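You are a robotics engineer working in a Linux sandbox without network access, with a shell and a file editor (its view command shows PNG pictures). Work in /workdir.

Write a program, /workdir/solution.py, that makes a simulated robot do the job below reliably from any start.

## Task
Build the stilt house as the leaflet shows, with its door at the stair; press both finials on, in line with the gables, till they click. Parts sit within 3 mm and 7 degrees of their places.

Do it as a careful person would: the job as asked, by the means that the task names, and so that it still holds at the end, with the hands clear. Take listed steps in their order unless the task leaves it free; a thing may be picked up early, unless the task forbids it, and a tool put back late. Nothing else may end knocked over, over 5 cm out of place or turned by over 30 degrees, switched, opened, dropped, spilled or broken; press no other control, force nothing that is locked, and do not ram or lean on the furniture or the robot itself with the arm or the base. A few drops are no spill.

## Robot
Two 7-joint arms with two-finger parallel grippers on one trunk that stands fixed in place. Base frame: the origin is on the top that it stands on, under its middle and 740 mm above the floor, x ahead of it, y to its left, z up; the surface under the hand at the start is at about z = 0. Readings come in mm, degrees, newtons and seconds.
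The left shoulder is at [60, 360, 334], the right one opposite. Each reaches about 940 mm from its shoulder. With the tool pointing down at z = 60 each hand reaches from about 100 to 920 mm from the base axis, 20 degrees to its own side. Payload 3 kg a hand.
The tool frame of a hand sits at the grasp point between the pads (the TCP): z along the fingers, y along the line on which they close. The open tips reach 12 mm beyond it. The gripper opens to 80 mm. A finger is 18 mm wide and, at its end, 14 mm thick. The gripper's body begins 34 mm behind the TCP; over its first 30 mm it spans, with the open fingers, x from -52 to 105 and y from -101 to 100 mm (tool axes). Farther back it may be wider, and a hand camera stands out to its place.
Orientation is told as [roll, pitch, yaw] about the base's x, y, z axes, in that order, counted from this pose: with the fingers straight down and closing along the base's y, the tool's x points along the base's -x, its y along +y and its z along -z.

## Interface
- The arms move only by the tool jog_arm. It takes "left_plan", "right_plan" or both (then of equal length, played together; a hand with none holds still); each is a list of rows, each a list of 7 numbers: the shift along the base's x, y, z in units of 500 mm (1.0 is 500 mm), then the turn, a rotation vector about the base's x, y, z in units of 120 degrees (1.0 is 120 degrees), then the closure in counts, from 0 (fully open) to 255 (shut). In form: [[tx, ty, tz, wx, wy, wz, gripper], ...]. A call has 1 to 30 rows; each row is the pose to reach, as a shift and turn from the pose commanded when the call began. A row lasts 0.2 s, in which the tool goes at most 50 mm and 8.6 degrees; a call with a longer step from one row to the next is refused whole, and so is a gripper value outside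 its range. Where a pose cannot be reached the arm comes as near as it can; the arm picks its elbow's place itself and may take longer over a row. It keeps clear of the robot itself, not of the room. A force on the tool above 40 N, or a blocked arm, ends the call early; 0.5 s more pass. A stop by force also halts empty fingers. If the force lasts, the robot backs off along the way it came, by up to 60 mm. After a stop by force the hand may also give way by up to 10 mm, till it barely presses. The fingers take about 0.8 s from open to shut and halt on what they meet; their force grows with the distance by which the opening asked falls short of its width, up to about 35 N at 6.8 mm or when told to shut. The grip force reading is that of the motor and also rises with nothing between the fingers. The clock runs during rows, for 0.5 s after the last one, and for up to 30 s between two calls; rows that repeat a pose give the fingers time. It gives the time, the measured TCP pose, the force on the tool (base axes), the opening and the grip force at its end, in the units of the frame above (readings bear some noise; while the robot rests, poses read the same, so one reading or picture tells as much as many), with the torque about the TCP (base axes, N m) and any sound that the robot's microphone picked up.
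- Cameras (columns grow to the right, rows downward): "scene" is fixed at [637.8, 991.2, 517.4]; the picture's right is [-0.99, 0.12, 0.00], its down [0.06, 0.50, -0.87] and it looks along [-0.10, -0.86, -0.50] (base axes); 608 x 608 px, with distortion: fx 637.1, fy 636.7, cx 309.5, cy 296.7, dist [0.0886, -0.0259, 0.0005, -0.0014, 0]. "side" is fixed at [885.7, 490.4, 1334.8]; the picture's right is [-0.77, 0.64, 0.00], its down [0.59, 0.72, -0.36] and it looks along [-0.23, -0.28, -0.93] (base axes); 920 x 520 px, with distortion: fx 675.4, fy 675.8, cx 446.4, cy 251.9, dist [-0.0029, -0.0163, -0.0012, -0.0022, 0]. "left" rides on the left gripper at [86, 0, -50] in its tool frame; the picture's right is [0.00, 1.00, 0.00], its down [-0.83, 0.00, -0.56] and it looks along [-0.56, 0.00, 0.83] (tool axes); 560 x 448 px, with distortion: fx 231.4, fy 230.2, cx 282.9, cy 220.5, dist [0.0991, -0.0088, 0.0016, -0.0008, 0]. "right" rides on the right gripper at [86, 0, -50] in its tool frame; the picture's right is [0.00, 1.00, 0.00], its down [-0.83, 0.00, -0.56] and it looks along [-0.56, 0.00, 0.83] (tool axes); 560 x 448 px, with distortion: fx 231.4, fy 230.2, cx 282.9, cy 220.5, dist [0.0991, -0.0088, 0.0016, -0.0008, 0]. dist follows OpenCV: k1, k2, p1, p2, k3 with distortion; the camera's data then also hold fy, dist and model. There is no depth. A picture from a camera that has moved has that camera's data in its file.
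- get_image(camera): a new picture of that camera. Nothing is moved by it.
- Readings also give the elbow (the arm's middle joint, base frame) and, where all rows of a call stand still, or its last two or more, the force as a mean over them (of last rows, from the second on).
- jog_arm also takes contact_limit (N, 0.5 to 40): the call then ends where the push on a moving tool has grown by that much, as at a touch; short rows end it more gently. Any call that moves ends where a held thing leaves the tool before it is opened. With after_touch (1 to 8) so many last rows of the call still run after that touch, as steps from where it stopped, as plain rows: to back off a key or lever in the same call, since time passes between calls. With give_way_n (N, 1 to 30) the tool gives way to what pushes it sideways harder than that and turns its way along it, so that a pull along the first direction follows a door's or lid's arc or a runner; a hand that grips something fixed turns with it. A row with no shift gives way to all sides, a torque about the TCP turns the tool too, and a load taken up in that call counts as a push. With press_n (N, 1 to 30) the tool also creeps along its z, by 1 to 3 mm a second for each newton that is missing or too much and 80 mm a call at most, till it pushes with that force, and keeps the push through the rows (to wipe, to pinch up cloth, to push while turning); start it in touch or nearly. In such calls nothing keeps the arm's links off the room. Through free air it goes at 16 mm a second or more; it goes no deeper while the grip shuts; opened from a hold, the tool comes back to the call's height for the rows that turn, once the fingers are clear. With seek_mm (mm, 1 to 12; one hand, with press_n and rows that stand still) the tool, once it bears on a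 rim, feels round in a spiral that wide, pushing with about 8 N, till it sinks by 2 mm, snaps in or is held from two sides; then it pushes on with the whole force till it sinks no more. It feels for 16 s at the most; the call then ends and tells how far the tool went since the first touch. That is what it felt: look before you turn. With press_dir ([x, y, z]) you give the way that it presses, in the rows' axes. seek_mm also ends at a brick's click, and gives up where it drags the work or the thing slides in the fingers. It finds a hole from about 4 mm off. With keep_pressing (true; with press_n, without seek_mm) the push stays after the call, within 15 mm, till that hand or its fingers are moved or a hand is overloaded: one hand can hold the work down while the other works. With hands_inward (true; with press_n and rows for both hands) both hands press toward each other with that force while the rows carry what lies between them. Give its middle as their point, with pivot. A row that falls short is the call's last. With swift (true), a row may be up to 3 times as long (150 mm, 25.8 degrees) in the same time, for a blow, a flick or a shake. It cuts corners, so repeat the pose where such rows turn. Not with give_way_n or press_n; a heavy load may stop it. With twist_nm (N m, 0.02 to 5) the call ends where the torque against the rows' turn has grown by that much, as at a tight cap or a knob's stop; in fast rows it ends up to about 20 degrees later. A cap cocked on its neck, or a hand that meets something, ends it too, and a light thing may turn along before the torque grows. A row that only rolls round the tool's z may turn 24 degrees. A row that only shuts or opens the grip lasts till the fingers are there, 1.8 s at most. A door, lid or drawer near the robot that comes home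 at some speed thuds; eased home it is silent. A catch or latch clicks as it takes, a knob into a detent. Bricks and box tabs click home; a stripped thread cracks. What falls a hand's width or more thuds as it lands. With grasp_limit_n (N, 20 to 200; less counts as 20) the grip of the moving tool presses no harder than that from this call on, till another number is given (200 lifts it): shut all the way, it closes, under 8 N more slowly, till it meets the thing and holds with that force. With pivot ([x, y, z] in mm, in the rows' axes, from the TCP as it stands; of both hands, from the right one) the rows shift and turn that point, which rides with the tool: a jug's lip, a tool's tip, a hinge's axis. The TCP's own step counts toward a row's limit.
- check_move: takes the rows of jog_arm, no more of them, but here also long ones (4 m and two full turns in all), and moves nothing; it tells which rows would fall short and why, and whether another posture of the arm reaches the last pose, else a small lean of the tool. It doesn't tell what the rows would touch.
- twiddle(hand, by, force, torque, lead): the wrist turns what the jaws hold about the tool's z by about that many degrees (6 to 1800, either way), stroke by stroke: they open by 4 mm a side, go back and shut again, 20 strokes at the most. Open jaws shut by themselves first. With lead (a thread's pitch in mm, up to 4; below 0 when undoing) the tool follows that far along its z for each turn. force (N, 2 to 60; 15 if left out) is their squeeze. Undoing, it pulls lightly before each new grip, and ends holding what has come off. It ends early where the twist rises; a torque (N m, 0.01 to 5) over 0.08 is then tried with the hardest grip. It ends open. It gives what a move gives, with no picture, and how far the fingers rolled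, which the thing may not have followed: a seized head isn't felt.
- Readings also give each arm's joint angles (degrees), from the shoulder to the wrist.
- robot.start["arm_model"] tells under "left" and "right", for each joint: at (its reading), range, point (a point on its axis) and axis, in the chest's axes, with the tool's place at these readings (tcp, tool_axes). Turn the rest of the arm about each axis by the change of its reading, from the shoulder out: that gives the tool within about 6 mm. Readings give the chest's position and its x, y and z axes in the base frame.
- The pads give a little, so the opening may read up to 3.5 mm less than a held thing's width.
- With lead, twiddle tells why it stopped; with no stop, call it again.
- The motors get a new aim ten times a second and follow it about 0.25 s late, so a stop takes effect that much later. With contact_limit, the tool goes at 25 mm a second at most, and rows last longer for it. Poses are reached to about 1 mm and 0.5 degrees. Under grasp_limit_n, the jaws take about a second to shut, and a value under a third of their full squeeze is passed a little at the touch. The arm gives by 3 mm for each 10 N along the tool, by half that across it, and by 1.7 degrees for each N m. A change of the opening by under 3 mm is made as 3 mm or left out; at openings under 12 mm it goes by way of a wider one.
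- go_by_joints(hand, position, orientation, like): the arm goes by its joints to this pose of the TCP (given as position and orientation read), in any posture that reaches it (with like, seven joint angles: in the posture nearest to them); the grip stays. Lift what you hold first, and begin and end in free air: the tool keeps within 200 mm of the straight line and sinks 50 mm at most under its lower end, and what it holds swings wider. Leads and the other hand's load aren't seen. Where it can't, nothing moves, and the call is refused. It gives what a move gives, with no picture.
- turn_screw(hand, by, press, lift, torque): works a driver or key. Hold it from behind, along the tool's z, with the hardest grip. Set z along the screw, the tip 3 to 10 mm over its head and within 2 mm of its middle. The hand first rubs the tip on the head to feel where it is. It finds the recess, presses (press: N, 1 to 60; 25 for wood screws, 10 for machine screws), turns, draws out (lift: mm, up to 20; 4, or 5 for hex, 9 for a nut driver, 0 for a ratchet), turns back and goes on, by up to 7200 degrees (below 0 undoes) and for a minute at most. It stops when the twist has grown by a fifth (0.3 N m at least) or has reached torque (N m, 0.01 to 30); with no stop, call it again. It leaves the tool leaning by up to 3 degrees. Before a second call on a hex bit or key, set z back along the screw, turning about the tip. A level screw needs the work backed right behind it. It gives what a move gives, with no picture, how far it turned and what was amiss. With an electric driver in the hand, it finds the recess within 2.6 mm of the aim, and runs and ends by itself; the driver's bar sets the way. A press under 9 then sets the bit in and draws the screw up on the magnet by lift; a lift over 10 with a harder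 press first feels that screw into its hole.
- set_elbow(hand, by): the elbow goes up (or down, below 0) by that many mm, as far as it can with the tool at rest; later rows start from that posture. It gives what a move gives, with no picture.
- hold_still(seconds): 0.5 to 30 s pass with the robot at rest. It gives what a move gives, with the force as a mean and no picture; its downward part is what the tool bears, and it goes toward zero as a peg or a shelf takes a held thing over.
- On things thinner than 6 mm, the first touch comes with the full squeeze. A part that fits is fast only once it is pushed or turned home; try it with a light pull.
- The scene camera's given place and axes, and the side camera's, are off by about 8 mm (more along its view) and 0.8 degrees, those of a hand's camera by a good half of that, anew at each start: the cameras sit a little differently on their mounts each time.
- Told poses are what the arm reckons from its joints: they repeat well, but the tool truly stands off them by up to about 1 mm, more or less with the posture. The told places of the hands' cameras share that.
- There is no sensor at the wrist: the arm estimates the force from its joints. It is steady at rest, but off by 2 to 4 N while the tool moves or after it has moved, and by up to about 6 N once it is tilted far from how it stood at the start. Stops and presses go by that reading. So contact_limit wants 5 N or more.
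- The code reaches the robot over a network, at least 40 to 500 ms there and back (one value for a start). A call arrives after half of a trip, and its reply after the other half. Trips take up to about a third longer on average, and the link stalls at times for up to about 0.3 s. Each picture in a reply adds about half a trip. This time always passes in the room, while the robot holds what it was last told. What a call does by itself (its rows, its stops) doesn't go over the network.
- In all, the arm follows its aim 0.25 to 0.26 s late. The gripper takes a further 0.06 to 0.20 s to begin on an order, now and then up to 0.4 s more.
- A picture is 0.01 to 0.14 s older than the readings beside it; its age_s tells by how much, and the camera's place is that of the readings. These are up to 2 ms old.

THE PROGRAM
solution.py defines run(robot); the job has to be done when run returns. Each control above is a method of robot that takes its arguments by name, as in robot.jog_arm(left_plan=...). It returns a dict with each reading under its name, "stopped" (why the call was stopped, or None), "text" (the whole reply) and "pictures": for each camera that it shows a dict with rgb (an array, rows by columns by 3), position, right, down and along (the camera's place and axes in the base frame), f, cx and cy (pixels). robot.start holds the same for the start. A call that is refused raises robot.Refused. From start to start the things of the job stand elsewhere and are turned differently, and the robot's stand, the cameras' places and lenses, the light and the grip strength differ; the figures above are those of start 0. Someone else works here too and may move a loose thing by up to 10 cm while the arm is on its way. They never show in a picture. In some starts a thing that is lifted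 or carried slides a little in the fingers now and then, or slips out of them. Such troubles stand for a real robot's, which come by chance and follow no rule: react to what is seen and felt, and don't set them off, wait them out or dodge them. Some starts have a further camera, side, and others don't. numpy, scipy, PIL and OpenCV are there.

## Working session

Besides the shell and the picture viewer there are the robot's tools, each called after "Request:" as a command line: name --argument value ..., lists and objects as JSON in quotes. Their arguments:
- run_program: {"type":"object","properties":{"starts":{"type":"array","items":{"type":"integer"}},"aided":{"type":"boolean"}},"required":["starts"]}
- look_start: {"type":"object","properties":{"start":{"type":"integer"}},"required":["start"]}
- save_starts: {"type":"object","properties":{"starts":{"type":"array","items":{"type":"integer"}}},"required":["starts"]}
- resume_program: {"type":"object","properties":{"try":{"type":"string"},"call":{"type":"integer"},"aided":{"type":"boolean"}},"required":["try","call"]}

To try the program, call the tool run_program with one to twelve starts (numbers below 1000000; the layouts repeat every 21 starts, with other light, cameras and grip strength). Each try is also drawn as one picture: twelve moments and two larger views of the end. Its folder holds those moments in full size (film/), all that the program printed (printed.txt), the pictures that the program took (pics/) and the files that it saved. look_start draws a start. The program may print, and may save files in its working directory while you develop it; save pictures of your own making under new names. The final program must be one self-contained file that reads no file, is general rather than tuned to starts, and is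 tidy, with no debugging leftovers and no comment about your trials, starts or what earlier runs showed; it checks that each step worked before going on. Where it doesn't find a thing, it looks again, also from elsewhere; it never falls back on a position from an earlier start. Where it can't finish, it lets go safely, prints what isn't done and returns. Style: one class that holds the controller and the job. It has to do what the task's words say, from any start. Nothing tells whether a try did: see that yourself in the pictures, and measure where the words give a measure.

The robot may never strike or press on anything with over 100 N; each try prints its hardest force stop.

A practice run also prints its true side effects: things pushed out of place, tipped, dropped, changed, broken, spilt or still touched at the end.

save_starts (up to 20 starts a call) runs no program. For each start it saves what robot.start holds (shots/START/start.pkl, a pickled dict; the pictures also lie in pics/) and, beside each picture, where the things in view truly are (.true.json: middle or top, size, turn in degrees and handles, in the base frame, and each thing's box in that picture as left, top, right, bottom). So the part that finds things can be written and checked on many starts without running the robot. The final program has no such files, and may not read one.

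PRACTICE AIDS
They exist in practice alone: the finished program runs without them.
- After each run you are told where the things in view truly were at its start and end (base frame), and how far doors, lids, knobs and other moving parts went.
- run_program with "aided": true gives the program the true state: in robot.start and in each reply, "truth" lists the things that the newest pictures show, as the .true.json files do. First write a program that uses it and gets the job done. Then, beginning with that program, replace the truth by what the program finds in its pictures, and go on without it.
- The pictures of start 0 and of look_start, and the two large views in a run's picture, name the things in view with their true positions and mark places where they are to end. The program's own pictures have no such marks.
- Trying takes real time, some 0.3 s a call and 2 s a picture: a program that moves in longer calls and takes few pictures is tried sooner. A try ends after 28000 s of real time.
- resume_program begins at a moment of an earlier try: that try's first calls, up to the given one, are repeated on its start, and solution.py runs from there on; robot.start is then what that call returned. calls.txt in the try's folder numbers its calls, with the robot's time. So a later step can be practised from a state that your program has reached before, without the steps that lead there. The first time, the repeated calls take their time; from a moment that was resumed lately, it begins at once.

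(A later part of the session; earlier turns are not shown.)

View /workdir/v/a.png

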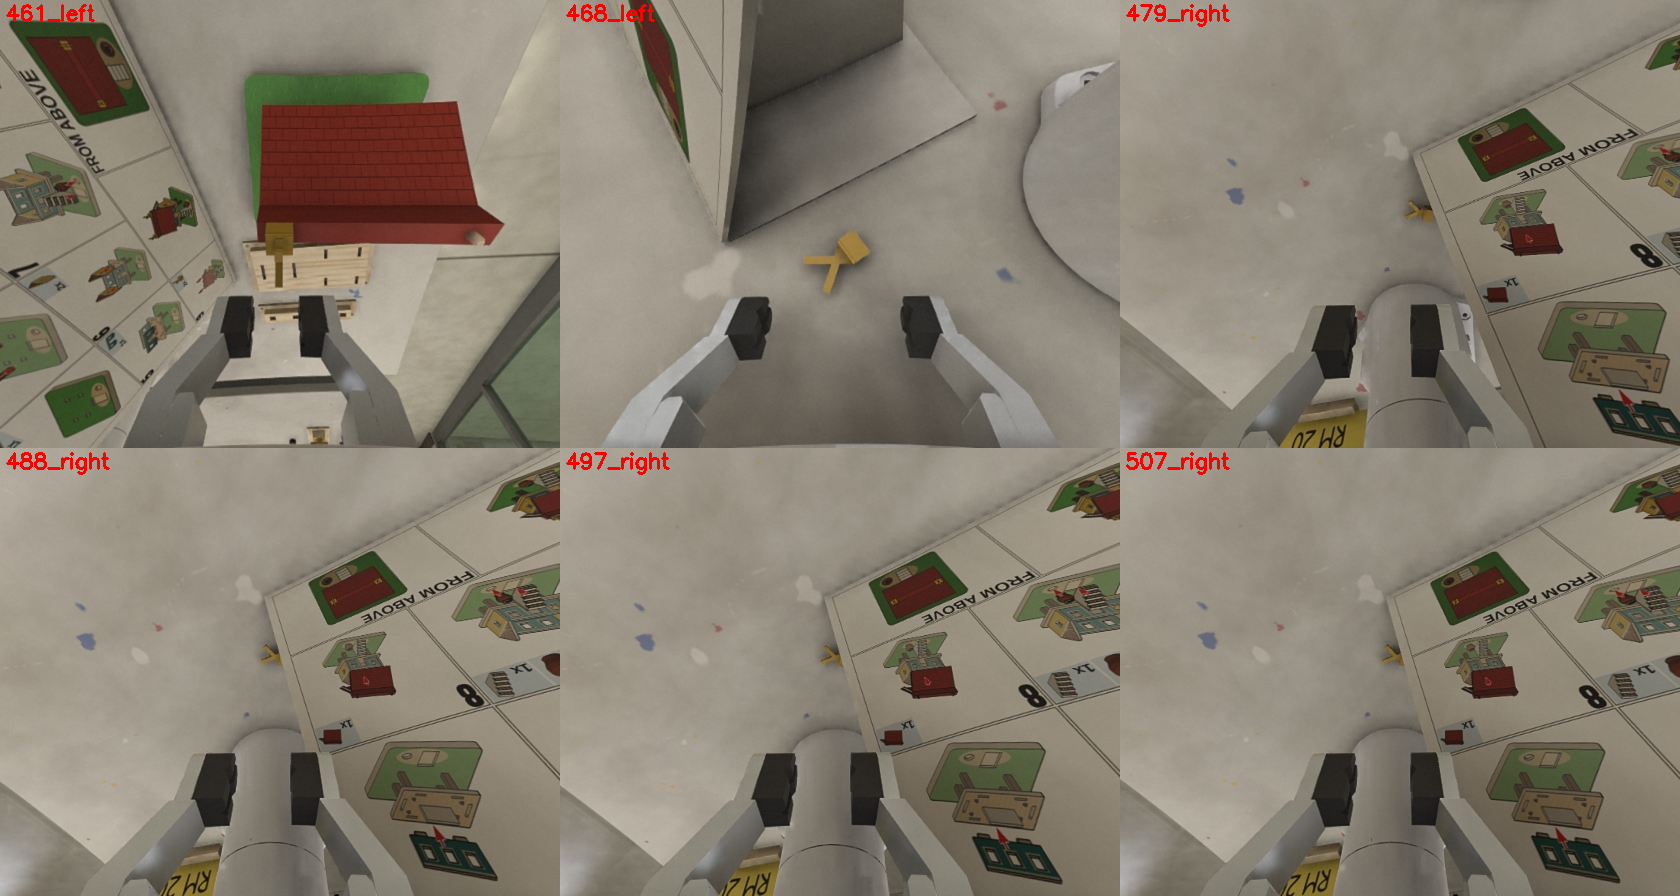

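```bash
cd /workdir/runs; for d in $(ls -d 0[34]*_start* | awk -F'start' '$2%21==10'); do [ -f $d/log.txt ] && { echo "## $d"; awk '/== finial 12/{f=1} f' $d/log.txt | grep "plan\|==\|Trying\|put down\|MISS" | cut -c1-120 | head -16; }; done; echo; echo "diagonal grips over all logs:"; grep -h -A3 "plan .* w37.8\|plan .* w19.3" 0[34]*/log.txt | grep -c "plan .* w37.8"; grep -l "plan .* w37.8\|plan .* w19.3" 0[34]*/log.txt | tr '\n' ' '; cat ../dev/fake.py; cat ../dev/rp.py
```

```text
## 032_start136
== finial 12 @call 330 t=575
 plan left c14 w16 lean 10/10 open 36/32
 put down [557.1 390.    8. ]
 plan left c110 w16 lean 20/70 open 36/32
== finial 12 @call 374 t=658
 plan left c3 w4 lean 0/0 open 24/20
== finial 13 @call 394 t=696
 plan left c411 w37.8 lean 50/50 open 58/54
 put down [531.4 404.8   8. ]
 plan left c93 w16 lean 40/50 open 36/32
== finial 13 @call 434 t=763
 plan left c4 w4 lean 2/0 open 24/20
== inspect @call 451 t=791
## 035_start157
== finial 12 @call 350 t=678
 plan left c14 w16 lean 10/10 open 36/32
 put down [557.1 420.    8. ]
 plan left c110 w16 lean 20/70 open 36/32
== finial 12 @call 395 t=776
 plan left c3 w4 lean 0/0 open 24/20
== finial 13 @call 415 t=816
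 [415] MISS finial by lose m0.71 at [251.2 317.9   7.7] 
Trying again: the finial cannot be gripped.
== finial 13 @call 425 t=842
 plan left c368 w19.3 lean 50/50 open 33/35
 [428] MISS finial by lose m0.00 at [252.1 317.4   8.1] 
Trying again: the finial is not where it was.
== finial 13 @call 438 t=884
 plan left c91 w16 lean 40/50 open 36/32
== finial 13 @call 462 t=923
## 041_start178
== finial 12 @call 388 t=774
 plan left c14 w16 lean 10/10 open 36/32
 put down [557.1 390.    8. ]
 plan left c110 w16 lean 20/70 open 36/32
== finial 12 @call 432 t=865
 plan left c3 w4 lean 0/0 open 24/20
== finial 13 @call 452 t=904
 plan left c372 w19.3 lean 50/50 open 33/35
 put down [525.2 398.6   8. ]
 plan left c92 w16 lean 40/50 open 36/32
 [473] MISS finial by lose m0.19 at [530.7 392.3   8. ] 
Trying again: the finial is not where it was.
== finial 13 @call 485 t=966
 plan left c91 w16 lean 40/50 open 36/32
== finial 13 @call 507 t=1000
 plan left c4 w4 lean 2/0 open 24/20
## 043_start199
== finial 12 @call 326 t=599
 plan left c14 w16 lean 10/10 open 36/32
 put down [557.1 420.    8. ]
 plan left c109 w16 lean 20/70 open 36/32
== finial 12 @call 371 t=688
 plan left c3 w4 lean 0/0 open 24/20
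== finial 13 @call 392 t=728
 plan left c412 w37.8 lean 50/50 open 58/54
 put down [531.4 434.8   8. ]
 plan left c93 w16 lean 40/50 open 36/32
== finial 13 @call 433 t=801
 plan left c4 w4 lean 2/0 open 24/20
== inspect @call 451 t=831

diagonal grips over all logs:
3
032_start136/log.txt 034_start6/log.txt 034_start8/log.txt 034_start9/log.txt 035_start157/log.txt 037_start163/log.txt 037_start166/log.txt 041_start178/log.txt 041_start187/log.txt 043_start199/log.txt 044_start208/log.txt """kinematic stand-in: plans the whole job on a saved layout without pictures"""
import sys; sys.path.insert(0,'/workdir/dev'); sys.path.insert(0,'/tmp')
from off import *
from scipy.spatial import ConvexHull
from scipy.spatial.transform import Rotation
import json,traceback
def layout(s):
    th={}
    for f in sum([glob.glob(f'/workdir/shots/{k}/pics/*.true.json') for k in (s+21,s)],[]):
        for t in json.load(open(f))['things']:
            key=[k for k in th if k[0]==t['name'] and norm(np.subtract(k[1],t['centre']))<10]
            th[key[0] if key else (t['name'],tuple(t['centre']))]=t
    b=B(NS(Refused=KeyError,start=pickle.load(open(f'/workdir/shots/{s}/start.pkl','rb')))); b.things=[true_thing(b,t) for t in th.values()]
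    for h,a in b.arms.items(): b.make_view(a,b.robot.start['pictures'][h])
    P=np.vstack([b.carry(t.pose,t.shape.corners)[:,:2] for t in b.things]); b.table=P.min(0),P.max(0)
    for r in b.RACKS: b.add_rack(r)
    if not any(t.kind=='leaflet' for t in b.things): b.things.append(b.make_thing('leaflet',b.pose(*({10:((230,62,0),(0,0,4))}.get(s) or ((225,50,0),(0,0,0))))))
    b.board=b.of_kind('board')[0]
    return b
def toppled(b,t,T):
    if t.kind not in('stair','jar') or b.lowest(b.changed(t,pose=T))>5: return T
    c=np.array([0,6.3,21] if t.kind=='stair' else [0,0,17.]); P=t.shape.corners-c; R=T[:3,:3].copy()
    for k in range(900):
        Q=P@R.T; v=Q[Q[:,2].argmin()]; ax=np.cross(v,(0,0,1.))
        if norm(ax)>1e-6: R=Rotation.from_rotvec(ax/norm(ax)*(0.01 if k<600 else 0.001)).as_matrix()@R
    N=np.eye(4); N[:3,:3]=R; N[:3,3]=b.carry(T,c)-R@c
    return b.raised(N,-b.lowest(b.changed(t,pose=N)))
def faked(b,log):
    b.rowcount=0
    def jog(arm,poses,**k):
        b.rowcount+=len(poses)+3
        st=b.follow(arm,poses)
        if st is None: log.append(f'!reach {arm.name}'); return False
        if poses: arm.tool,arm.joints=poses[-1],st[-1].joints
        arm.opening=80*(1-arm.closure/255) if arm.closure<255 else arm.width if arm.load else b.width
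        if arm.load: arm.load.pose=arm.tool@arm.grasp
        g=b.gap_between(arm,b.other(arm))
        if g<5 and not b.passing: log.append(f'!arms {g:.0f}')
        if k.get('press_n',0)>3: b.clicked=True
        return True
    b.jog=jog
    def cp(arm,j): arm.joints=j; b.rowcount+=13; b.resets+=1; return True
    b.change_posture=cp; b.resets=0
    park=b.park; b.parks=0
    def pk(arm,*o): b.parks+=1; return park(arm,*o)
    b.park=pk
    def look(arm): arm.view=b.changed(b.imagined_view(arm,b.other(arm)),tool=arm.tool); return arm.view
    b.look=look; b.fit=lambda *a,**k:None; b.merit=lambda *a,**k:0.9; b.search_about=lambda *a,**k:0.9; b.take_stock=lambda:None
    grip=b.grip; close=b.close_on
    def co(arm,t,g,poses): b.width=g.width; return close(arm,t,g,poses)
    b.close_on=co; ho=b.hand_over
    def h(plan): log.append(f'PASS {plan.first.arm.name[0]} w{plan.first.grasp.width}>{plan.second.grasp.width} leans {b.lean(plan.giving.near.tool,(0,0,-1)):.0f}/{b.lean(plan.taking.near.tool,(0,0,-1)):.0f}'); b.passing=True; ho(plan); b.passing=False
    b.hand_over=h; b.passing=False
    def seek(t): log.append('SEEK'); t.pose=toppled(b,t,t.last); return []
    b.seek=seek; miss=b.miss
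    def m(t): t.last=t.pose; miss(t)
    b.miss=m; b.check_things=lambda *a:None
    def g(t,p):
        grip(t,p); a,c=p.pick.low,p.place.low
        log.append(f"{t.kind[:4]} {p.arm.name[0]} {b.lean(a.tool,(0,0,-1)):.0f}/{b.lean(c.tool,(0,0,-1)):.0f} c{p.cost:.0f}"+''.join(f' g{x:.0f}' for x in [min(b.hand_gap(e.tool,e.opening,b.standing(t)) for e in(a,c))] if x<8))
    b.grip=g
    lower=b.lower
    def l(arm,goal,entry):
        if len(b.free_spots(arm.load))>=0: log[-1]+=' v%d/%d'%tuple(b.visible_edges(a.view,arm.load,b.things)[3].sum() for a in(arm,b.other(arm)))
        return lower(arm,goal,entry)
    b.lower=l
    pd=b.put_down
    def p(plan): pd(plan); log[-1]+=f' ASIDE'
    b.put_down=p
if __name__=='__main__':
    for s in map(int,sys.argv[1:]):
        b=layout(s); log=[]; faked(b,log); t0=time.time()
        try: b.build(); b.clear_hands()
        except Exception as e: log.append('FAIL '+(str(e) if isinstance(e,RuntimeError) else traceback.format_exc()))
        print(s,f'{time.time()-t0:.0f}s {b.rowcount*.2:.0f}s r{b.resets} p{b.parks}','; '.join(l for l in log if not (l[:6] in('stil r','gabl r','floo l','roof l','wind r','door r') and ' g' not in l and '/0 ' not in l[-6:]+' ' and 'ASIDE' not in l)),flush=True)
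"""offline access to recorded tries"""
from off import *
def records(run):
    run=glob.glob(f'/workdir/runs/{run}*')[0] if not run.startswith('/') else run
    f=open(run+'/replay.pkl','rb'); R=[]; SN=[]
    while True:
        try: r=pickle.load(f)
        except Exception: break
        (SN if r[0]=='snap' else R).append(r)
    return run,R,SN
def decode(rep):
    rep=dict(rep); rep['pictures']={k:dict(p,rgb=cv2.imdecode(p['rgb'],1)) for k,p in rep['pictures'].items()}; return rep
def from_state(st,start):
    b=B(NS(start=start))
    b.things=[NS(**dict(t,shape=b.shapes[t['kind']])) for t in st['things']]; b.board=([t for t in b.things if t.kind=='board']+[None])[0]
    for h,a in b.arms.items():
        vars(a).update(st['arms'][h])
        if isinstance(a.load,int): a.load=b.things[a.load]
    return b
def views_between(b,R,lo,hi):
    V={}
    for n in range(lo,hi+1):
        name,kw,rep=R[n]
        if name=='get_image': V[n]=b.make_view(b.arms[kw['camera']],decode(rep)['pictures'][kw['camera']])
        elif 'left_position' in rep: b.note_readings(rep)
    return V
def snap(R,sn):
    """sn: a snap record -> builder, views, subject things"""
    _,tag,st=sn; b=from_state(st,st.get('start') or START(R)); V=[]
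    for d in st['views']:
        pic=decode(R[d['call']][2])['pictures'][d['arm']]
        V.append(NS(**dict(d,arm=b.arms[d['arm']],maps=None,focus=np.array([pic['f'],pic['fy']]),centre=np.array([pic['cx'],pic['cy']]),image=cv2.GaussianBlur(pic['rgb'].astype(np.float32),(0,0),0.5))))
    return b,V,[b.things[i] if isinstance(i,int) else NS(**dict(i,shape=b.shapes[i['kind']])) for i in st['subjects']]
def START(R):
    return R[0][2] if 'arm_model' in R[0][2] else pickle.load(open('/workdir/shots/0/start.pkl','rb'))
def table_of(s, st):
    if isinstance(st.get('table'), tuple): return st['table']
    E = st['table']; P = np.mgrid[0:900:5, -700:900:5].reshape(2, -1).T; P = P[(P @ E[:, :2].T + E[:, 2]).max(1) < 0]
    P = np.vstack([P] + [s.carry(t.pose, t.shape.corners)[:, :2] for t in s.things if not t.astray]); return P.min(0), np.minimum(P.max(0), (750, 900))
def from_cp(path):
    st=pickle.load(open(path,'rb')); start=dict(st['start']); b=from_state(st,start); b.robot.Refused=KeyError
    b.table=table_of(b,st); b.missing=[NS(**dict(t,shape=b.shapes[t['kind']])) for t in st.get('missing',[])]
    pics=pickle.load(open('/workdir/shots/0/start.pkl','rb'))['pictures']
    for h,a in b.arms.items():
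        keep=dict(vars(a)); a.sightings=[]; a.told=a.tool=b.pose(START0[h+'_position'])@b.TOOL_DOWN; v=b.make_view(a,pics[h]); vars(a).update(keep); a.view=v
        if not hasattr(a,'vain'): a.vain=[]
    b.seats=b.make_seats()
    for t in b.things:
        if isinstance(t.seat,int): t.seat=b.seats[t.seat]
    b.make_seats=lambda:b.seats
    return b
START0=pickle.load(open('/workdir/shots/0/start.pkl','rb'))
```

```bash
cd /workdir/dev; cat off.py | head -30; cat > t28.py <<'E'
"""why grips on a part are turned down"""
from rp import *
from collections import Counter
b=from_cp('/workdir/runs/043_start199/cp_392.pkl')
t=[x for x in b.of_kind('finial') if not x.seat][0]
if len(sys.argv)>1: t.pose=b.moved(t.pose,(-12,-26,0),(0,0,46)); t.astray=True
print(b.middle(t), t.pose[:3,:3].round(2).tolist(), 'leaflet', b.of_kind('leaflet')[0].pose[:3,3], b.corners(b.of_kind('leaflet')[0]).round().tolist())
things=b.standing(t)
for arm in b.arms.values():
    C=Counter(); ex={}
    for g in b.grasps(t.shape):
        tool=t.pose@g.tool
        if b.awkwardness(arm,tool[None],75)[0]==np.inf: continue
        cost,op=b.room_at(t,t.pose,g,(2.5,4,7,10),False)
        if not op: why='room'
        else:
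            j=b.posture_for(arm,tool)
            if j is None: why='ik'
            elif not (st:=b.stance(arm,tool,opening=op,load=t,grasp=inv(g.tool))): why='strain'
            elif b.link_gap(st,things)<14: why='links'
            elif not b.access(arm,t,t.pose,g,op): why='access'
            else: why='ok'
            if why!='ik': ex.setdefault((why,g.width),[]).append((round(b.lean(tool,(0,0,-1))),j.round().astype(int).tolist(),round(b.link_gap(b.changed(arm,tool=tool,joints=j),things))))
        C[why,g.width]+=1
    print(arm.name,sorted(C.items()))
    for k,v in ex.items(): print('   ',k,v[::max(1,len(v)//4)][:4])
print(b.arms['left'].limits.round().tolist())
E
python t28.py; python t28.py 1
```

```text
"""offline harness"""
import sys,glob,pickle,time,numpy as np,cv2
sys.path.insert(0,'/workdir/dev')
from mos import mosaic
from types import SimpleNamespace as NS
from numpy.linalg import inv,norm
np.set_printoptions(precision=2,suppress=True,linewidth=200)
def build():
    src=''.join(open(f).read() for f in sorted(glob.glob(__import__('os').environ.get('SRC','/workdir/src')+'/p*.py')))
    open('/tmp/sol_off.py','w').write(src)
    g={'__name__':'sol'}; exec(compile(src,'/tmp/sol_off.py','exec'),g); return g['StiltHouseBuilder']
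B=build()
KIND={'garden board':'board','house floor':'floor','tiled stair':'stair','model jar':'jar','house roof':'roof','crossed finial':'finial'}
def true_thing(b,t):
    k=KIND.get(t['name'],t['name']); c=np.array(t['centre'],float); T=b.spun(t['yaw'])
    if k=='finial': T=T@b.pose(turn=(0,90,0))
    if k=='leaflet': T=T@b.spun(-90)
    sh=b.shapes[k]; T[:3,3]=c-T[:3,:3]@sh.middle
    if k in('board','floor','stair','jar','roof','leaflet'): T[2,3]=0
    return b.make_thing(k,T)
def setarms(b,l):
    for h,a in b.arms.items():
        for k,v in l['arms'][h].items(): setattr(a,k,v)
        a.tool=b.moved(a.told,a.bias)
def survey(f):
    d=pickle.load(open(f,'rb')); b=B(NS(start=d['start'])); V=[]; th={}
    for l in d['log']:
        setarms(b,l); v=b.make_view(b.arms[l['hand']],l['pic']); v.tag=l['tag']; V.append(v)
        for t in l['truth']: th[(t['name'],tuple(t['centre']))]=t
    return b,V,[true_thing(b,t) for t in th.values()],list(th.values())
[249.79 318.53   8.19] [[-0.0, -0.2, 0.98], [-0.0, 0.98, 0.2], [-1.0, -0.0, -0.0]] leaflet [226.63  62.36   0.56] [[143.0, -153.0, 0.0], [335.0, -142.0, 0.0], [184.0, -151.0, 264.0], [179.0, -151.0, 264.0], [119.0, 266.0, 1.0], [310.0, 278.0, 1.0], [159.0, 269.0, 265.0], [154.0, 268.0, 265.0]]
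left [(('ok', 37.8), 1), (('room', 16), 102), (('room', 19.3), 60), (('room', 34.3), 6), (('room', 37.8), 67)]
    ('ok', 37.8) [(50, [-21, 19, 8, 165, 53, 46, -1], 64)]
right [(('ik', 37.8), 1), (('room', 16), 102), (('room', 19.3), 60), (('room', 34.3), 6), (('room', 37.8), 67)]
[[-164.0, 164.0], [-99.0, 99.0], [-164.0, 164.0], [6.0, 174.0], [-164.0, 164.0], [-33.0, 179.0], [-209.0, 119.0]]
[230.19 303.54   8.19] [[0.0, -0.84, 0.54], [-0.0, 0.54, 0.84], [-1.0, -0.0, -0.0]] leaflet [226.63  62.36   0.56] [[143.0, -153.0, 0.0], [335.0, -142.0, 0.0], [184.0, -151.0, 264.0], [179.0, -151.0, 264.0], [119.0, 266.0, 1.0], [310.0, 278.0, 1.0], [159.0, 269.0, 265.0], [154.0, 268.0, 265.0]]
left [(('room', 16), 102), (('room', 19.3), 60), (('room', 34.3), 6), (('room', 37.8), 68)]
right [(('room', 16), 102), (('room', 19.3), 60), (('room', 34.3), 6), (('room', 37.8), 68)]
[[-164.0, 164.0], [-99.0, 99.0], [-164.0, 164.0], [6.0, 174.0], [-164.0, 164.0], [-33.0, 179.0], [-209.0, 119.0]]
```

```bash
cd /workdir/dev; cat > t29.py <<'E'
from rp import *
b=from_cp('/workdir/runs/043_start199/cp_392.pkl')
t=[x for x in b.of_kind('finial') if not x.seat][0]
if len(sys.argv)>1: t.pose=b.moved(t.pose,(0,0,0),(0,0,46)); t.pose=b.moved(t.pose,(238,292,8)-b.middle(t)); t.astray=True
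things=b.standing(t); sh=t.shape
point,axis,width=(0,0,17.1),(0,0,1),34.3
pinch=b.pose(point); across=np.cross(axis,(1,0,0)); pinch[:3,:3]=np.transpose([np.cross(axis,across),axis,across])
def judge(g):
    tool=t.pose@g.tool; cost,op=b.room_at(t,t.pose,g,(2.5,4,7,10),False); res=[]
    if not op: return None
    for arm in b.arms.values():
        j=b.posture_for(arm,tool)
        if j is None: why='ik'
        elif not (st:=b.stance(arm,tool,opening=op,load=t,grasp=inv(g.tool))): why='strain %s'%j.round().astype(int).tolist()
        elif b.link_gap(st,things)<14: why='links'
        elif not b.access(arm,t,t.pose,g,op): why='access'
        else: why='ok'
        res.append(why)
    return round(cost),op,res
for ang in range(0,360,10):
  for flip in (0,180):
    for back in (3,6,9):
        tool=pinch@b.pose(turn=(0,ang,0))@b.spun(flip)@b.pose((0,0,-back)); T=t.pose@tool
        if b.lean(T,(0,0,-1))>75: continue
        g=NS(tool=tool,width=width,rough=False,cost=0); r=judge(g)
        if r: print(ang,flip,back,'z',T[:3,2].round(2),'bite %.1f'%b.bite(sh,tool,width),r)
from collections import Counter
C=Counter()
for g in b.rough_grasps(t):
    r=judge(g)
    if r: C[tuple(x[:6] for x in r[2])]+=1
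    if r and 'ok' in r[2] and C[tuple(x[:6] for x in r[2])]<8: T=t.pose@g.tool; print('rough',round(g.width),T[:3,2].round(2),T[:3,1].round(2),r)
print(C)
E
python t29.py; echo; python t29.py 1
```

```text
250 0 9 z [ 0.07 -0.34 -0.94] bite 1.4 (25, 54.3, ['strain [-10, 12, 21, 170, 123, 17, -192]', 'strain [78, 66, -2, 57, -6, 74, -202]'])
rough 30 [-0.61 -0.35 -0.71] [-0.5   0.87  0.  ] (46, np.float64(37.691534488525576), ['ok', 'ik'])
rough 35 [-0.5  -0.5  -0.71] [-0.71  0.71  0.  ] (48, np.float64(54.75629637875308), ['ok', 'ik'])
rough 38 [-0.18 -0.68 -0.71] [-0.97  0.26 -0.  ] (49, np.float64(58.29032054575083), ['ok', 'ik'])
rough 30 [-0.61 -0.35 -0.71] [-0.5   0.87  0.  ] (39, np.float64(37.691547671948655), ['ok', 'ik'])
rough 29 [-0.61 -0.35 -0.71] [-0.5   0.87  0.  ] (24, np.float64(37.18184992687722), ['ok', 'ik'])
rough 28 [-0.61 -0.35 -0.71] [-0.5   0.87  0.  ] (24, np.float64(36.27320207087354), ['ok', 'ik'])
rough 35 [-0.5  -0.5  -0.71] [-0.71  0.71  0.  ] (46, np.float64(54.75629637875308), ['ok', 'ik'])
Counter({('strain', 'ik'): 37, ('ok', 'ik'): 12, ('strain', 'links'): 1})

Counter()
```

```bash
cd /workdir; cat > solution.py <<'E'
def run(robot):
    def show(r): print({k: r[k] for k in ('left_position','left_orientation','left_gripper_width','left_wrist_force','stopped')})
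    show(robot.start)
    robot.get_image(camera='left')
    r = robot.jog_arm(left_plan=[[0]*6+[255]]); show(r)
    robot.get_image(camera='left')
E
```

```text
(no output)
```

Request:
resume_program --try "045_start220" --call 417

```text
start 220: the program ran to its end; ended at 919 s after 3 calls; force stops 0; side effects: hut finial0 is still touched; picture: runs/046_start220/film.png
truly, at the start (base frame, mm): garden board middle [504.0, 81.0, 9.0], turned -6.0 degrees; stilt middle [542.0, -245.0, 42.0], turned 90.0 degrees; stilt middle [494.0, -245.0, 42.0], turned 90.0 degrees; stilt middle [446.0, -245.0, 42.0], turned 90.0 degrees; stilt middle [398.0, -245.0, 42.0], turned 90.0 degrees; house floor middle [618.0, 364.0, 18.0], turned -66.0 degrees; window wall middle [508.0, -110.0, 37.0], turned 90.0 degrees; door wall middle [563.0, -110.0, 37.0], turned 90.0 degrees; gable middle [453.0, -110.0, 58.0], turned 90.0 degrees; gable middle [398.0, -110.0, 58.0], turned 90.0 degrees; tiled stair middle [514.0, 526.0, 29.0], turned -100.0 degrees; model jar middle [304.0, 561.0, 17.0], turned 26.0 degrees; house roof middle [436.0, 314.0, 45.0], turned 90.0 degrees; crossed finial middle [250.0, 318.0, 8.0], turned 12.0 degrees; crossed finial middle [339.0, 406.0, 8.0], turned 176.0 degrees; leaflet middle [230.0, 62.0, 133.0], turned 94.0 degrees
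truly, at the end (base frame, mm): garden board middle [505.0, 81.0, 9.0], turned -6.0 degrees; stilt middle [466.0, 129.0, 42.0], turned 84.0 degrees; stilt middle [553.0, 120.0, 42.0], turned -96.0 degrees; stilt middle [461.0, 87.0, 42.0], turned -6.0 degrees; stilt middle [549.0, 78.0, 42.0], turned 174.0 degrees; house floor middle [507.0, 103.0, 84.0], turned -6.0 degrees; window wall middle [511.0, 139.0, 95.0], turned 174.0 degrees; door wall middle [504.0, 68.0, 95.0], turned -6.0 degrees; gable middle [449.0, 110.0, 116.0], turned 84.0 degrees; gable middle [567.0, 98.0, 116.0], turned 84.0 degrees; tiled stair middle [499.0, 27.0, 42.0], turned -6.0 degrees; model jar middle [545.0, 14.0, 30.0], turned -175.0 degrees; house roof middle [508.0, 104.0, 151.0], turned 174.0 degrees; crossed finial middle [251.0, 318.0, 8.0], turned 9.0 degrees; crossed finial middle [452.0, 109.0, 205.0], turned 174.0 degrees; leaflet middle [230.0, 62.0, 133.0], turned 94.0 degrees
{'left_position': [252.5, 319.0, 19.4], 'left_orientation': [-0.1, 49.7, 66.0], 'left_gripper_width': 57.6, 'left_wrist_force': [-1.0, 0.2, 1.6], 'stopped': None}
{'left_position': [252.4, 319.1, 19.4], 'left_orientation': [-0.1, 49.7, 66.0], 'left_gripper_width': 36.8, 'left_wrist_force': [-1.1, 0.3, 1.8], 'stopped': None}
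```

```bash
cd /workdir; cp /tmp/final_045.py solution.py; ls runs/046_start220/pics runs/046_start220/film; python - <<'E'
import cv2,glob,numpy as np,os
fs=sorted(glob.glob('/workdir/runs/046_start220/pics/*left.png'))[-2:]
ims=[cv2.resize(cv2.imread(f)[220:420,170:400],None,fx=3,fy=3,interpolation=cv2.INTER_CUBIC) for f in fs]
os.remove('/workdir/v/a.png'); cv2.imwrite('/workdir/v/a.png',np.hstack(ims)); print(fs)
E
```

```text
runs/046_start220/film:
00_0s.png
01_47s.png
02_73s.png
03_113s.png
04_165s.png
05_232s.png
06_293s.png
07_407s.png
08_561s.png
09_730s.png
10_813s.png
11_919s.png

runs/046_start220/pics:
472_left.json
472_left.png
474_left.json
474_left.png
['/workdir/runs/046_start220/pics/472_left.png', '/workdir/runs/046_start220/pics/474_left.png']
```

View /workdir/v/a.png

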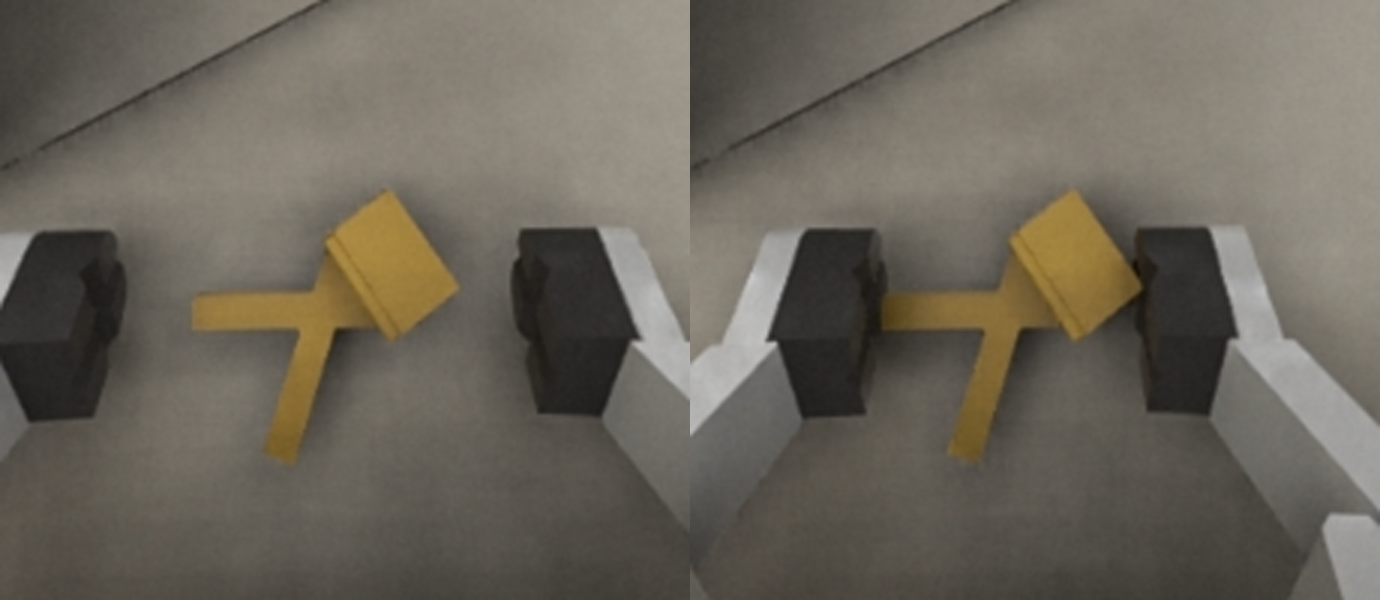

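```bash
cd /workdir/dev; cat ed.py; cat > /tmp/e1.py <<'E'
from ed import *
sub('p2','''        slanting = [(np.array([0, 1.5, 16.4]), np.array([0, 0.581, 0.814]), 37.8),
                    (np.array([0, 0, 6.0]), np.array([0, 0.927, 0.375]), 19.3)]
''','''        slants = [np.array([0, np.cos(angle), side * np.sin(angle)])
                  for angle in np.radians((22, 32, 42)) for side in (-1, 1)]
''')
sub('p2','''                               + [(point * (1, side, 1), axis * (1, side, 1), width, (7, 10), self.FAIR_COST)
                                  for point, axis, width in slanting for side in (-1, 1)])''','''                               + [((0, 0, 6), axis, abs(axis) @ (0, 16, 12), (7, 10), self.FAIR_COST)
                                  for axis in slants])''')
E
PYTHONPATH=. python /tmp/e1.py; cat > t30.py <<'E'
from rp import *
for cp in ('032_start136/cp_394','035_start157/cp_415','041_start178/cp_452','043_start199/cp_392'):
    b=from_cp(f'/workdir/runs/{cp}.pkl'); t=[x for x in b.of_kind('finial') if not x.seat][0]
    L=b.of_kind('leaflet')[0]; t0=time.time(); G=b.grasps(t.shape); print(cp,b.middle(t),L.pose[:3,3],'%.1f'%b.twist(np.eye(4),L.pose),len(G),'%.1fs'%(time.time()-t0))
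    known={}; n=0
    for o in b.options(t,[t.pose],list(b.arms.values()),G,known):
        if b.in_reach(t,o,known):
            T=t.pose@o.grasp.tool; print('   ',o.arm.name,'c%.0f w%.1f'%(o.cost,o.grasp.width),'lean %.0f'%b.lean(T,(0,0,-1)),T[:3,3],T[:3,1],'bite %.1f'%b.bite(t.shape,o.grasp.tool,o.grasp.width),'gap %.1f'%b.hand_gap(T,o.pick.low.opening,b.standing(t)),'open %.0f'%o.pick.low.opening)
E
python t30.py
```

```text
def sub(f,a,b):
    import glob
    f=glob.glob(f'/workdir/src/{f}*')[0] if '/' not in f else f
    s=open(f).read(); assert s.count(a)==1,(f,a,s.count(a)); open(f,'w').write(s.replace(a,b))
def method(f,name,new):
    """replaces a whole method (or deletes it)"""
    import glob,re
    f=glob.glob(f'/workdir/src/{f}*')[0]; s=open(f).read()
    m=re.search(r'(    @staticmethod\n)?    def '+name+r'\(.*?(?=\n    (def |@|# ---)|\n\ndef |\Z)',s,re.S); assert m,name
    new=new.strip('\n'); open(f,'w').write(s[:m.start()]+(new+'\n'+s[m.end():] if new else s[m.end()+1:]))
032_start136/cp_394 [249.11 318.5    8.29] [225.87  63.54   0.27] 3.5 1560 0.3s
    left c274 w19.9 lean 50 [240.46 318.42  19.37] [-0.69  0.73 -0.  ] bite 8.0 gap 2.6 open 36Traceback (most recent call last):
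  File "/workdir/dev/t30.py", line 3, in <module>
    b=from_cp(f'/workdir/runs/{cp}.pkl'); t=[x for x in b.of_kind('finial') if not x.seat][0]
                                            ~~~~~~~~~~~~~~~~~~~~~~~~~~~~~~~~~~~~~~~~~~~~~~^^^
IndexError: list index out of range
```

```bash
cd /workdir/dev; sed -i "s/t=\[x for x in b.of_kind('finial') if not x.seat\]\[0\]/b.things+=b.missing; b.missing=[]; t=[x for x in b.of_kind('finial') if not x.seat][0]/" t30.py; python t30.py; sed -n '/def finial_shape/,/def leaflet_shape/p' ../src/p2_shapes.py
```

```text
032_start136/cp_394 [249.11 318.5    8.29] [225.87  63.54   0.27] 3.5 1560 0.3s
    left c274 w19.9 lean 50 [240.46 318.42  19.37] [-0.69  0.73 -0.  ] bite 8.0 gap 2.6 open 36
035_start157/cp_415 [251.16 317.89   7.71] [230.29  61.83   0.44] 4.1 1560 0.3s
041_start178/cp_452 [250.86 318.09   8.16] [228.45  62.98   0.12] 3.8 1560 0.3s
    left c276 w19.9 lean 50 [242.21 317.98  19.24] [-0.69  0.72 -0.  ] bite 8.0 gap 2.4 open 36
    left c278 w19.3 lean 50 [242.54 317.55  19.24] [-0.55  0.83 -0.  ] bite 7.5 gap 2.2 open 35
043_start199/cp_392 [249.79 318.53   8.19] [226.63  62.36   0.56] 3.3 1560 0.3s
    left c276 w19.9 lean 50 [241.14 318.43  19.28] [-0.69  0.72 -0.  ] bite 8.0 gap 2.5 open 36
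    def finial_shape(self):
        solids = [self.prism(self.rectangle(0, 0, 16, 16), 0, 12)]
        for side in (-1, 1):
            along = np.array([side * np.sin(np.radians(35.5)), np.cos(np.radians(35.5))])
            across = np.array([along[1], -along[0]])
            arm = [(0, 17.6) + along * a + across * b for a in (-8.5, 18.85) for b in (-2.25, 2.25)]
            solids.append(self.prism(arm, -2, 2, 0))
        slants = [np.array([0, np.cos(angle), side * np.sin(angle)])
                  for angle in np.radians((22, 32, 42)) for side in (-1, 1)]
        socket = (self.on_plane(self.oval(0, 0, 3.15, 12), 0), np.array([0, 0, -1.0]))
        return self.make_shape(solids, lambda *_: "yellow", [socket], step=1, colour="yellow",
                               symmetry=2, pinches=[((0, 0, z), axis, 16, (3, 6, 9, 12))
                                                    for z in (9, 11) for axis in np.eye(3)[:2]]
                               + [((0, 0, 17.1), (0, 0, 1), 34.3, (6, 9, 12))]
                               + [((0, 0, 6), axis, abs(axis) @ (0, 16, 12), (7, 10), self.FAIR_COST)
                                  for axis in slants])

    def leaflet_shape(self):
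```

```bash
cd /workdir/dev; cat > t31.py <<'E'
from rp import *
b=from_cp('/workdir/runs/035_start157/cp_415.pkl'); b.things+=b.missing; b.missing=[]; t=[x for x in b.of_kind('finial') if not x.seat][0]
L=b.of_kind('leaflet'); arm=b.arms['left']; part=NS(kind='part',shape=t.shape,pose=t.pose)
cube=b.carry(t.pose,np.array([0,0,6.]))
for th in (12,22,32,42,52,62):
  w=16*np.cos(np.radians(th))+12*np.sin(np.radians(th))
  for lean in (30,35,40,45,50,55,60):
    out=[]
    for off in ((0,0,-7),(0,0,-10),(3,0,-10),(6.5,0,-9.5)):
        tool=b.pose(cube,(0,0,12+th))@b.pose(turn=(0,lean,0))@b.TOOL_DOWN@b.pose(off)
        boxes=b.hand_boxes(w+10); col=(b.box_distances(boxes,b.carry(inv(tool),b.feet[:,:3]).T)-b.feet[:,3]).min()
        tips=boxes[:2].copy(); tips[:,1,2]-=2
        own=min(b.box_gap(b.hand_boxes(w+6),tool,[part],3)-1.8,b.box_gap(b.hand_boxes(w+1),tool,[part],3)-.3)
        out.append('T%2.0f/%2.0f C%3.0f L%3.0f o%4.1f %s'%(b.least(tips,tool,2),b.least(boxes[2:],tool,2),col,b.box_gap(boxes,tool,L),own,'R' if b.stance(arm,tool) else '-'))
    print(th,lean,' | '.join(out))
E
python t31.py
```

```text
12 30 T 0/17 C 56 L -3 o 0.2 - | T 3/20 C 57 L -3 o 0.2 - | T 4/21 C 55 L -3 o 0.2 - | T 6/22 C 53 L -3 o 0.2 -
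12 35 T-0/13 C 62 L -3 o 0.2 R | T 2/16 C 63 L -3 o 0.2 R | T 4/18 C 61 L -3 o 0.2 R | T 6/19 C 59 L -3 o 0.2 R
12 40 T-1/ 7 C 68 L -3 o-0.0 R | T 2/10 C 69 L -3 o-0.0 R | T 4/12 C 68 L -3 o 0.2 R | T 5/13 C 66 L -3 o 0.2 R
12 45 T-1/ 1 C 75 L -3 o-0.9 R | T 1/ 3 C 77 L -3 o-0.9 R | T 3/ 6 C 75 L -3 o 0.2 R | T 5/ 8 C 73 L -3 o 0.2 R
12 50 T-1/-5 C 81 L -3 o-1.8 R | T 0/-3 C 83 L -3 o-1.8 R | T 3/-0 C 81 L -3 o 0.2 R | T 5/ 2 C 79 L -3 o 0.2 R
12 55 T-2/-10 C 81 L -3 o-1.8 R | T-0/-9 C 83 L -2 o-1.8 R | T 2/-6 C 82 L -2 o-0.4 R | T 5/-4 C 80 L -3 o 0.2 R
12 60 T-2/-16 C 82 L -3 o-1.8 R | T-1/-15 C 84 L  0 o-1.8 R | T 2/-12 C 82 L  0 o-1.4 R | T 5/-9 C 81 L -0 o 0.2 R
22 30 T 0/17 C 54 L -3 o-0.9 - | T 3/20 C 56 L -3 o-0.9 - | T 4/21 C 54 L -3 o 0.2 - | T 6/22 C 52 L -3 o 0.2 -
22 35 T-0/13 C 58 L -3 o-1.7 R | T 2/16 C 60 L -3 o-1.7 R | T 4/18 C 58 L -3 o 0.2 R | T 6/19 C 56 L -3 o 0.2 -
22 40 T-1/ 7 C 62 L -3 o-1.8 R | T 2/10 C 64 L -2 o-1.8 R | T 4/12 C 62 L -2 o 0.2 R | T 5/13 C 60 L -3 o 0.2 R
22 45 T-1/ 1 C 65 L -1 o-1.8 R | T 1/ 3 C 67 L  2 o-1.8 R | T 3/ 6 C 66 L  1 o-0.4 R | T 5/ 8 C 64 L -1 o 0.2 R
22 50 T-1/-5 C 68 L  1 o-1.8 R | T 0/-3 C 71 L  4 o-1.8 R | T 3/-0 C 70 L  4 o-1.4 R | T 5/ 2 C 68 L  2 o 0.2 R
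22 55 T-2/-10 C 72 L  4 o-1.8 R | T-0/-9 C 74 L  7 o-1.8 R | T 2/-6 C 73 L  6 o-1.8 R | T 5/-4 C 71 L  5 o 0.2 R
22 60 T-2/-16 C 74 L  6 o-1.8 R | T-1/-15 C 77 L  9 o-1.8 R | T 2/-12 C 76 L  9 o-1.8 R | T 5/-9 C 75 L  8 o 0.0 R
32 30 T 0/17 C 39 L -3 o-1.8 - | T 3/20 C 40 L -3 o-1.8 - | T 4/21 C 39 L -3 o-0.6 - | T 6/22 C 36 L -3 o 0.2 -
32 35 T-0/13 C 42 L -3 o-1.8 - | T 2/16 C 44 L -3 o-1.8 - | T 4/18 C 42 L -3 o-1.2 - | T 6/19 C 40 L -3 o 0.2 -
32 40 T-1/ 7 C 45 L -2 o-1.8 R | T 2/10 C 47 L -2 o-1.8 R | T 4/12 C 46 L -3 o-1.7 R | T 5/13 C 44 L -3 o 0.2 R
32 45 T-1/ 1 C 48 L  3 o-1.8 R | T 1/ 3 C 50 L  3 o-1.8 R | T 3/ 6 C 49 L  2 o-1.8 R | T 5/ 8 C 47 L -0 o 0.2 R
32 50 T-1/-5 C 51 L  9 o-1.8 R | T 0/-3 C 53 L 10 o-1.8 R | T 3/-0 C 52 L  8 o-1.8 R | T 5/ 2 C 51 L  7 o 0.1 R
32 55 T-2/-10 C 54 L 11 o-1.8 R | T-0/-9 C 56 L 13 o-1.8 R | T 2/-6 C 55 L 11 o-1.8 R | T 5/-4 C 54 L  9 o-0.7 R
32 60 T-2/-16 C 57 L 11 o-1.8 R | T-1/-15 C 59 L 13 o-1.8 R | T 2/-12 C 58 L 12 o-1.8 R | T 5/-9 C 57 L 10 o-1.5 R
42 30 T 0/17 C 25 L -3 o-1.8 - | T 3/20 C 27 L -3 o-1.8 - | T 4/21 C 25 L -3 o-1.8 - | T 6/22 C 24 L -3 o 0.2 -
42 35 T-0/13 C 28 L -3 o-1.8 - | T 2/16 C 29 L -3 o-1.8 - | T 4/18 C 28 L -3 o-1.8 - | T 6/19 C 26 L -3 o 0.1 -
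42 40 T-1/ 7 C 30 L -2 o-1.8 R | T 2/10 C 32 L -2 o-1.8 R | T 4/12 C 31 L -3 o-1.8 R | T 5/13 C 29 L -3 o-0.4 R
42 45 T-1/ 1 C 33 L  3 o-1.8 R | T 1/ 3 C 35 L  3 o-1.8 R | T 3/ 6 C 34 L -0 o-1.8 R | T 5/ 8 C 32 L -2 o-1.0 R
42 50 T-1/-5 C 35 L  7 o-1.8 R | T 0/-3 C 37 L  8 o-1.8 R | T 3/-0 C 36 L  7 o-1.8 R | T 5/ 2 C 35 L  4 o-1.6 R
42 55 T-2/-10 C 37 L 13 o-1.8 R | T-0/-9 C 40 L 15 o-1.8 R | T 2/-6 C 39 L 14 o-1.8 R | T 5/-4 C 38 L 12 o-1.8 R
42 60 T-2/-16 C 40 L 14 o-1.8 R | T-1/-15 C 42 L 15 o-1.8 R | T 2/-12 C 41 L 14 o-1.8 R | T 5/-9 C 40 L 13 o-1.8 R
52 30 T 0/17 C 15 L -3 o-1.8 - | T 3/20 C 16 L -3 o-1.8 - | T 4/21 C 15 L -3 o-1.8 - | T 6/22 C 14 L -3 o-1.5 -
52 35 T-0/13 C 16 L -3 o-1.8 - | T 2/16 C 18 L -3 o-1.8 - | T 4/18 C 17 L -3 o-1.8 - | T 6/19 C 16 L -3 o-1.8 -
52 40 T-1/ 7 C 18 L -3 o-1.8 R | T 2/10 C 20 L -2 o-1.8 - | T 4/12 C 19 L -3 o-1.8 - | T 5/13 C 18 L -3 o-1.8 -
52 45 T-1/ 1 C 20 L  1 o-1.8 R | T 1/ 3 C 21 L  1 o-1.8 R | T 3/ 6 C 21 L -0 o-1.8 R | T 5/ 8 C 20 L -2 o-1.8 R
52 50 T-1/-5 C 21 L  5 o-1.8 R | T 0/-3 C 23 L  7 o-1.8 R | T 3/-0 C 23 L  6 o-1.8 R | T 5/ 2 C 22 L  4 o-1.8 R
52 55 T-2/-10 C 23 L 15 o-1.8 R | T-0/-9 C 25 L 18 o-1.8 R | T 2/-6 C 24 L 16 o-1.8 R | T 5/-4 C 24 L 15 o-1.8 R
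52 60 T-2/-16 C 24 L 17 o-1.8 R | T-1/-15 C 26 L 19 o-1.8 R | T 2/-12 C 26 L 18 o-1.8 R | T 5/-9 C 25 L 16 o-1.8 R
62 30 T 0/17 C  9 L -3 o-1.8 - | T 3/20 C 10 L -3 o-1.8 - | T 4/21 C 10 L -3 o-1.8 - | T 6/22 C 10 L -3 o-1.8 -
62 35 T-0/13 C 10 L -3 o-1.8 - | T 2/16 C 11 L -3 o-1.8 - | T 4/18 C 11 L -3 o-1.8 - | T 6/19 C 10 L -3 o-1.8 -
62 40 T-1/ 7 C 10 L -3 o-1.8 - | T 2/10 C 11 L -3 o-1.8 - | T 4/12 C 11 L -3 o-1.8 - | T 5/13 C 11 L -3 o-1.8 -
62 45 T-1/ 1 C 11 L -2 o-1.8 R | T 1/ 3 C 12 L -1 o-1.8 R | T 3/ 6 C 12 L -2 o-1.8 R | T 5/ 8 C 12 L -3 o-1.8 -
62 50 T-1/-5 C 11 L  7 o-1.8 R | T 0/-3 C 12 L 10 o-1.8 R | T 3/-0 C 12 L  8 o-1.8 R | T 5/ 2 C 12 L  6 o-1.8 R
62 55 T-2/-10 C 12 L 17 o-1.8 R | T-0/-9 C 13 L 20 o-1.8 R | T 2/-6 C 13 L 19 o-1.8 R | T 5/-4 C 13 L 17 o-1.8 R
62 60 T-2/-16 C 12 L 21 o-1.8 R | T-1/-15 C 14 L 23 o-1.8 R | T 2/-12 C 14 L 22 o-1.8 R | T 5/-9 C 13 L 20 o-1.8 R
```

```bash
cd /workdir/dev; cat > /tmp/e2.py <<'E'
from ed import *
sub('p8','''                    holds += [(angle + 90 * k, (6.5, 0, -9.5)) for angle in (40, 45, 50) for k in range(4)]
''','''                    holds += [(angle + 90 * k, (9 - inset, 0, inset - 12))
                              for angle in (40, 45, 50) for k in range(4) for inset in (2.5, 0.7)]
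''')
E
PYTHONPATH=. python /tmp/e2.py; python t30.py; ./build.sh dev "RESUME='043_start199/cp_392 041_start178/cp_452 032_start136/cp_394 035_start157/cp_415'\nMAIN=go_on"; sed -n 390,394p ../runs/043_start199/calls.txt; sed -n 413,417p ../runs/035_start157/calls.txt
```

```text
032_start136/cp_394 [249.11 318.5    8.29] [225.87  63.54   0.27] 3.5 1722 0.4s
    left c255 w19.9 lean 50 [240.62 318.57  21.91] [-0.69  0.73 -0.  ] bite 6.2 gap 5.1 open 36
    left c262 w19.9 lean 50 [240.18 318.96  21.91] [-0.8  0.6 -0. ] bite 5.4 gap 4.3 open 36
    left c273 w19.3 lean 50 [240.98 318.12  21.91] [-0.55  0.83 -0.  ] bite 5.7 gap 3.1 open 35
    left c274 w19.9 lean 50 [240.46 318.42  19.37] [-0.69  0.73 -0.  ] bite 8.0 gap 2.6 open 36
035_start157/cp_415 [251.16 317.89   7.71] [230.29  61.83   0.44] 4.1 1722 0.4s
    left c260 w19.9 lean 50 [242.67 317.96  21.33] [-0.69  0.73  0.  ] bite 6.2 gap 4.5 open 36
    left c260 w19.9 lean 50 [242.23 318.34  21.33] [-0.8  0.6  0. ] bite 5.4 gap 4.5 open 36
    left c270 w19.3 lean 50 [243.03 317.5   21.33] [-0.55  0.83  0.  ] bite 5.7 gap 3.4 open 35
041_start178/cp_452 [250.86 318.09   8.16] [228.45  62.98   0.12] 3.8 1722 0.4s
    left c256 w19.9 lean 50 [242.37 318.13  21.78] [-0.69  0.72 -0.  ] bite 6.2 gap 5.0 open 36
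    left c267 w19.9 lean 50 [241.93 318.51  21.78] [-0.81  0.59 -0.  ] bite 5.4 gap 3.9 open 36
    left c273 w19.3 lean 50 [242.73 317.68  21.78] [-0.55  0.83 -0.  ] bite 5.7 gap 3.6 open 29
    left c276 w19.9 lean 50 [242.21 317.98  19.24] [-0.69  0.72 -0.  ] bite 8.0 gap 2.4 open 36
    left c278 w19.3 lean 50 [242.54 317.55  19.24] [-0.55  0.83 -0.  ] bite 7.5 gap 2.2 open 35
043_start199/cp_392 [249.79 318.53   8.19] [226.63  62.36   0.56] 3.3 1722 0.4s
    left c256 w19.9 lean 50 [241.3  318.58  21.82] [-0.69  0.72 -0.  ] bite 6.2 gap 5.0 open 36
    left c256 w19.9 lean 50 [240.87 318.96  21.82] [-0.81  0.59 -0.  ] bite 5.4 gap 5.0 open 36
    left c270 w19.3 lean 50 [241.66 318.13  21.82] [-0.55  0.83 -0.  ] bite 5.7 gap 3.4 open 35
    left c276 w19.9 lean 50 [241.14 318.43  19.28] [-0.69  0.72 -0.  ] bite 8.0 gap 2.5 open 36
390 728.2 s jog_arm
391 728.3 s get_image
392 728.4 s get_image
393 730.8 s jog_arm
394 732.3 s go_by_joints
413 815.7 s jog_arm
414 815.8 s get_image
415 816.1 s get_image
416 821.5 s jog_arm
417 822.9 s go_by_joints
```

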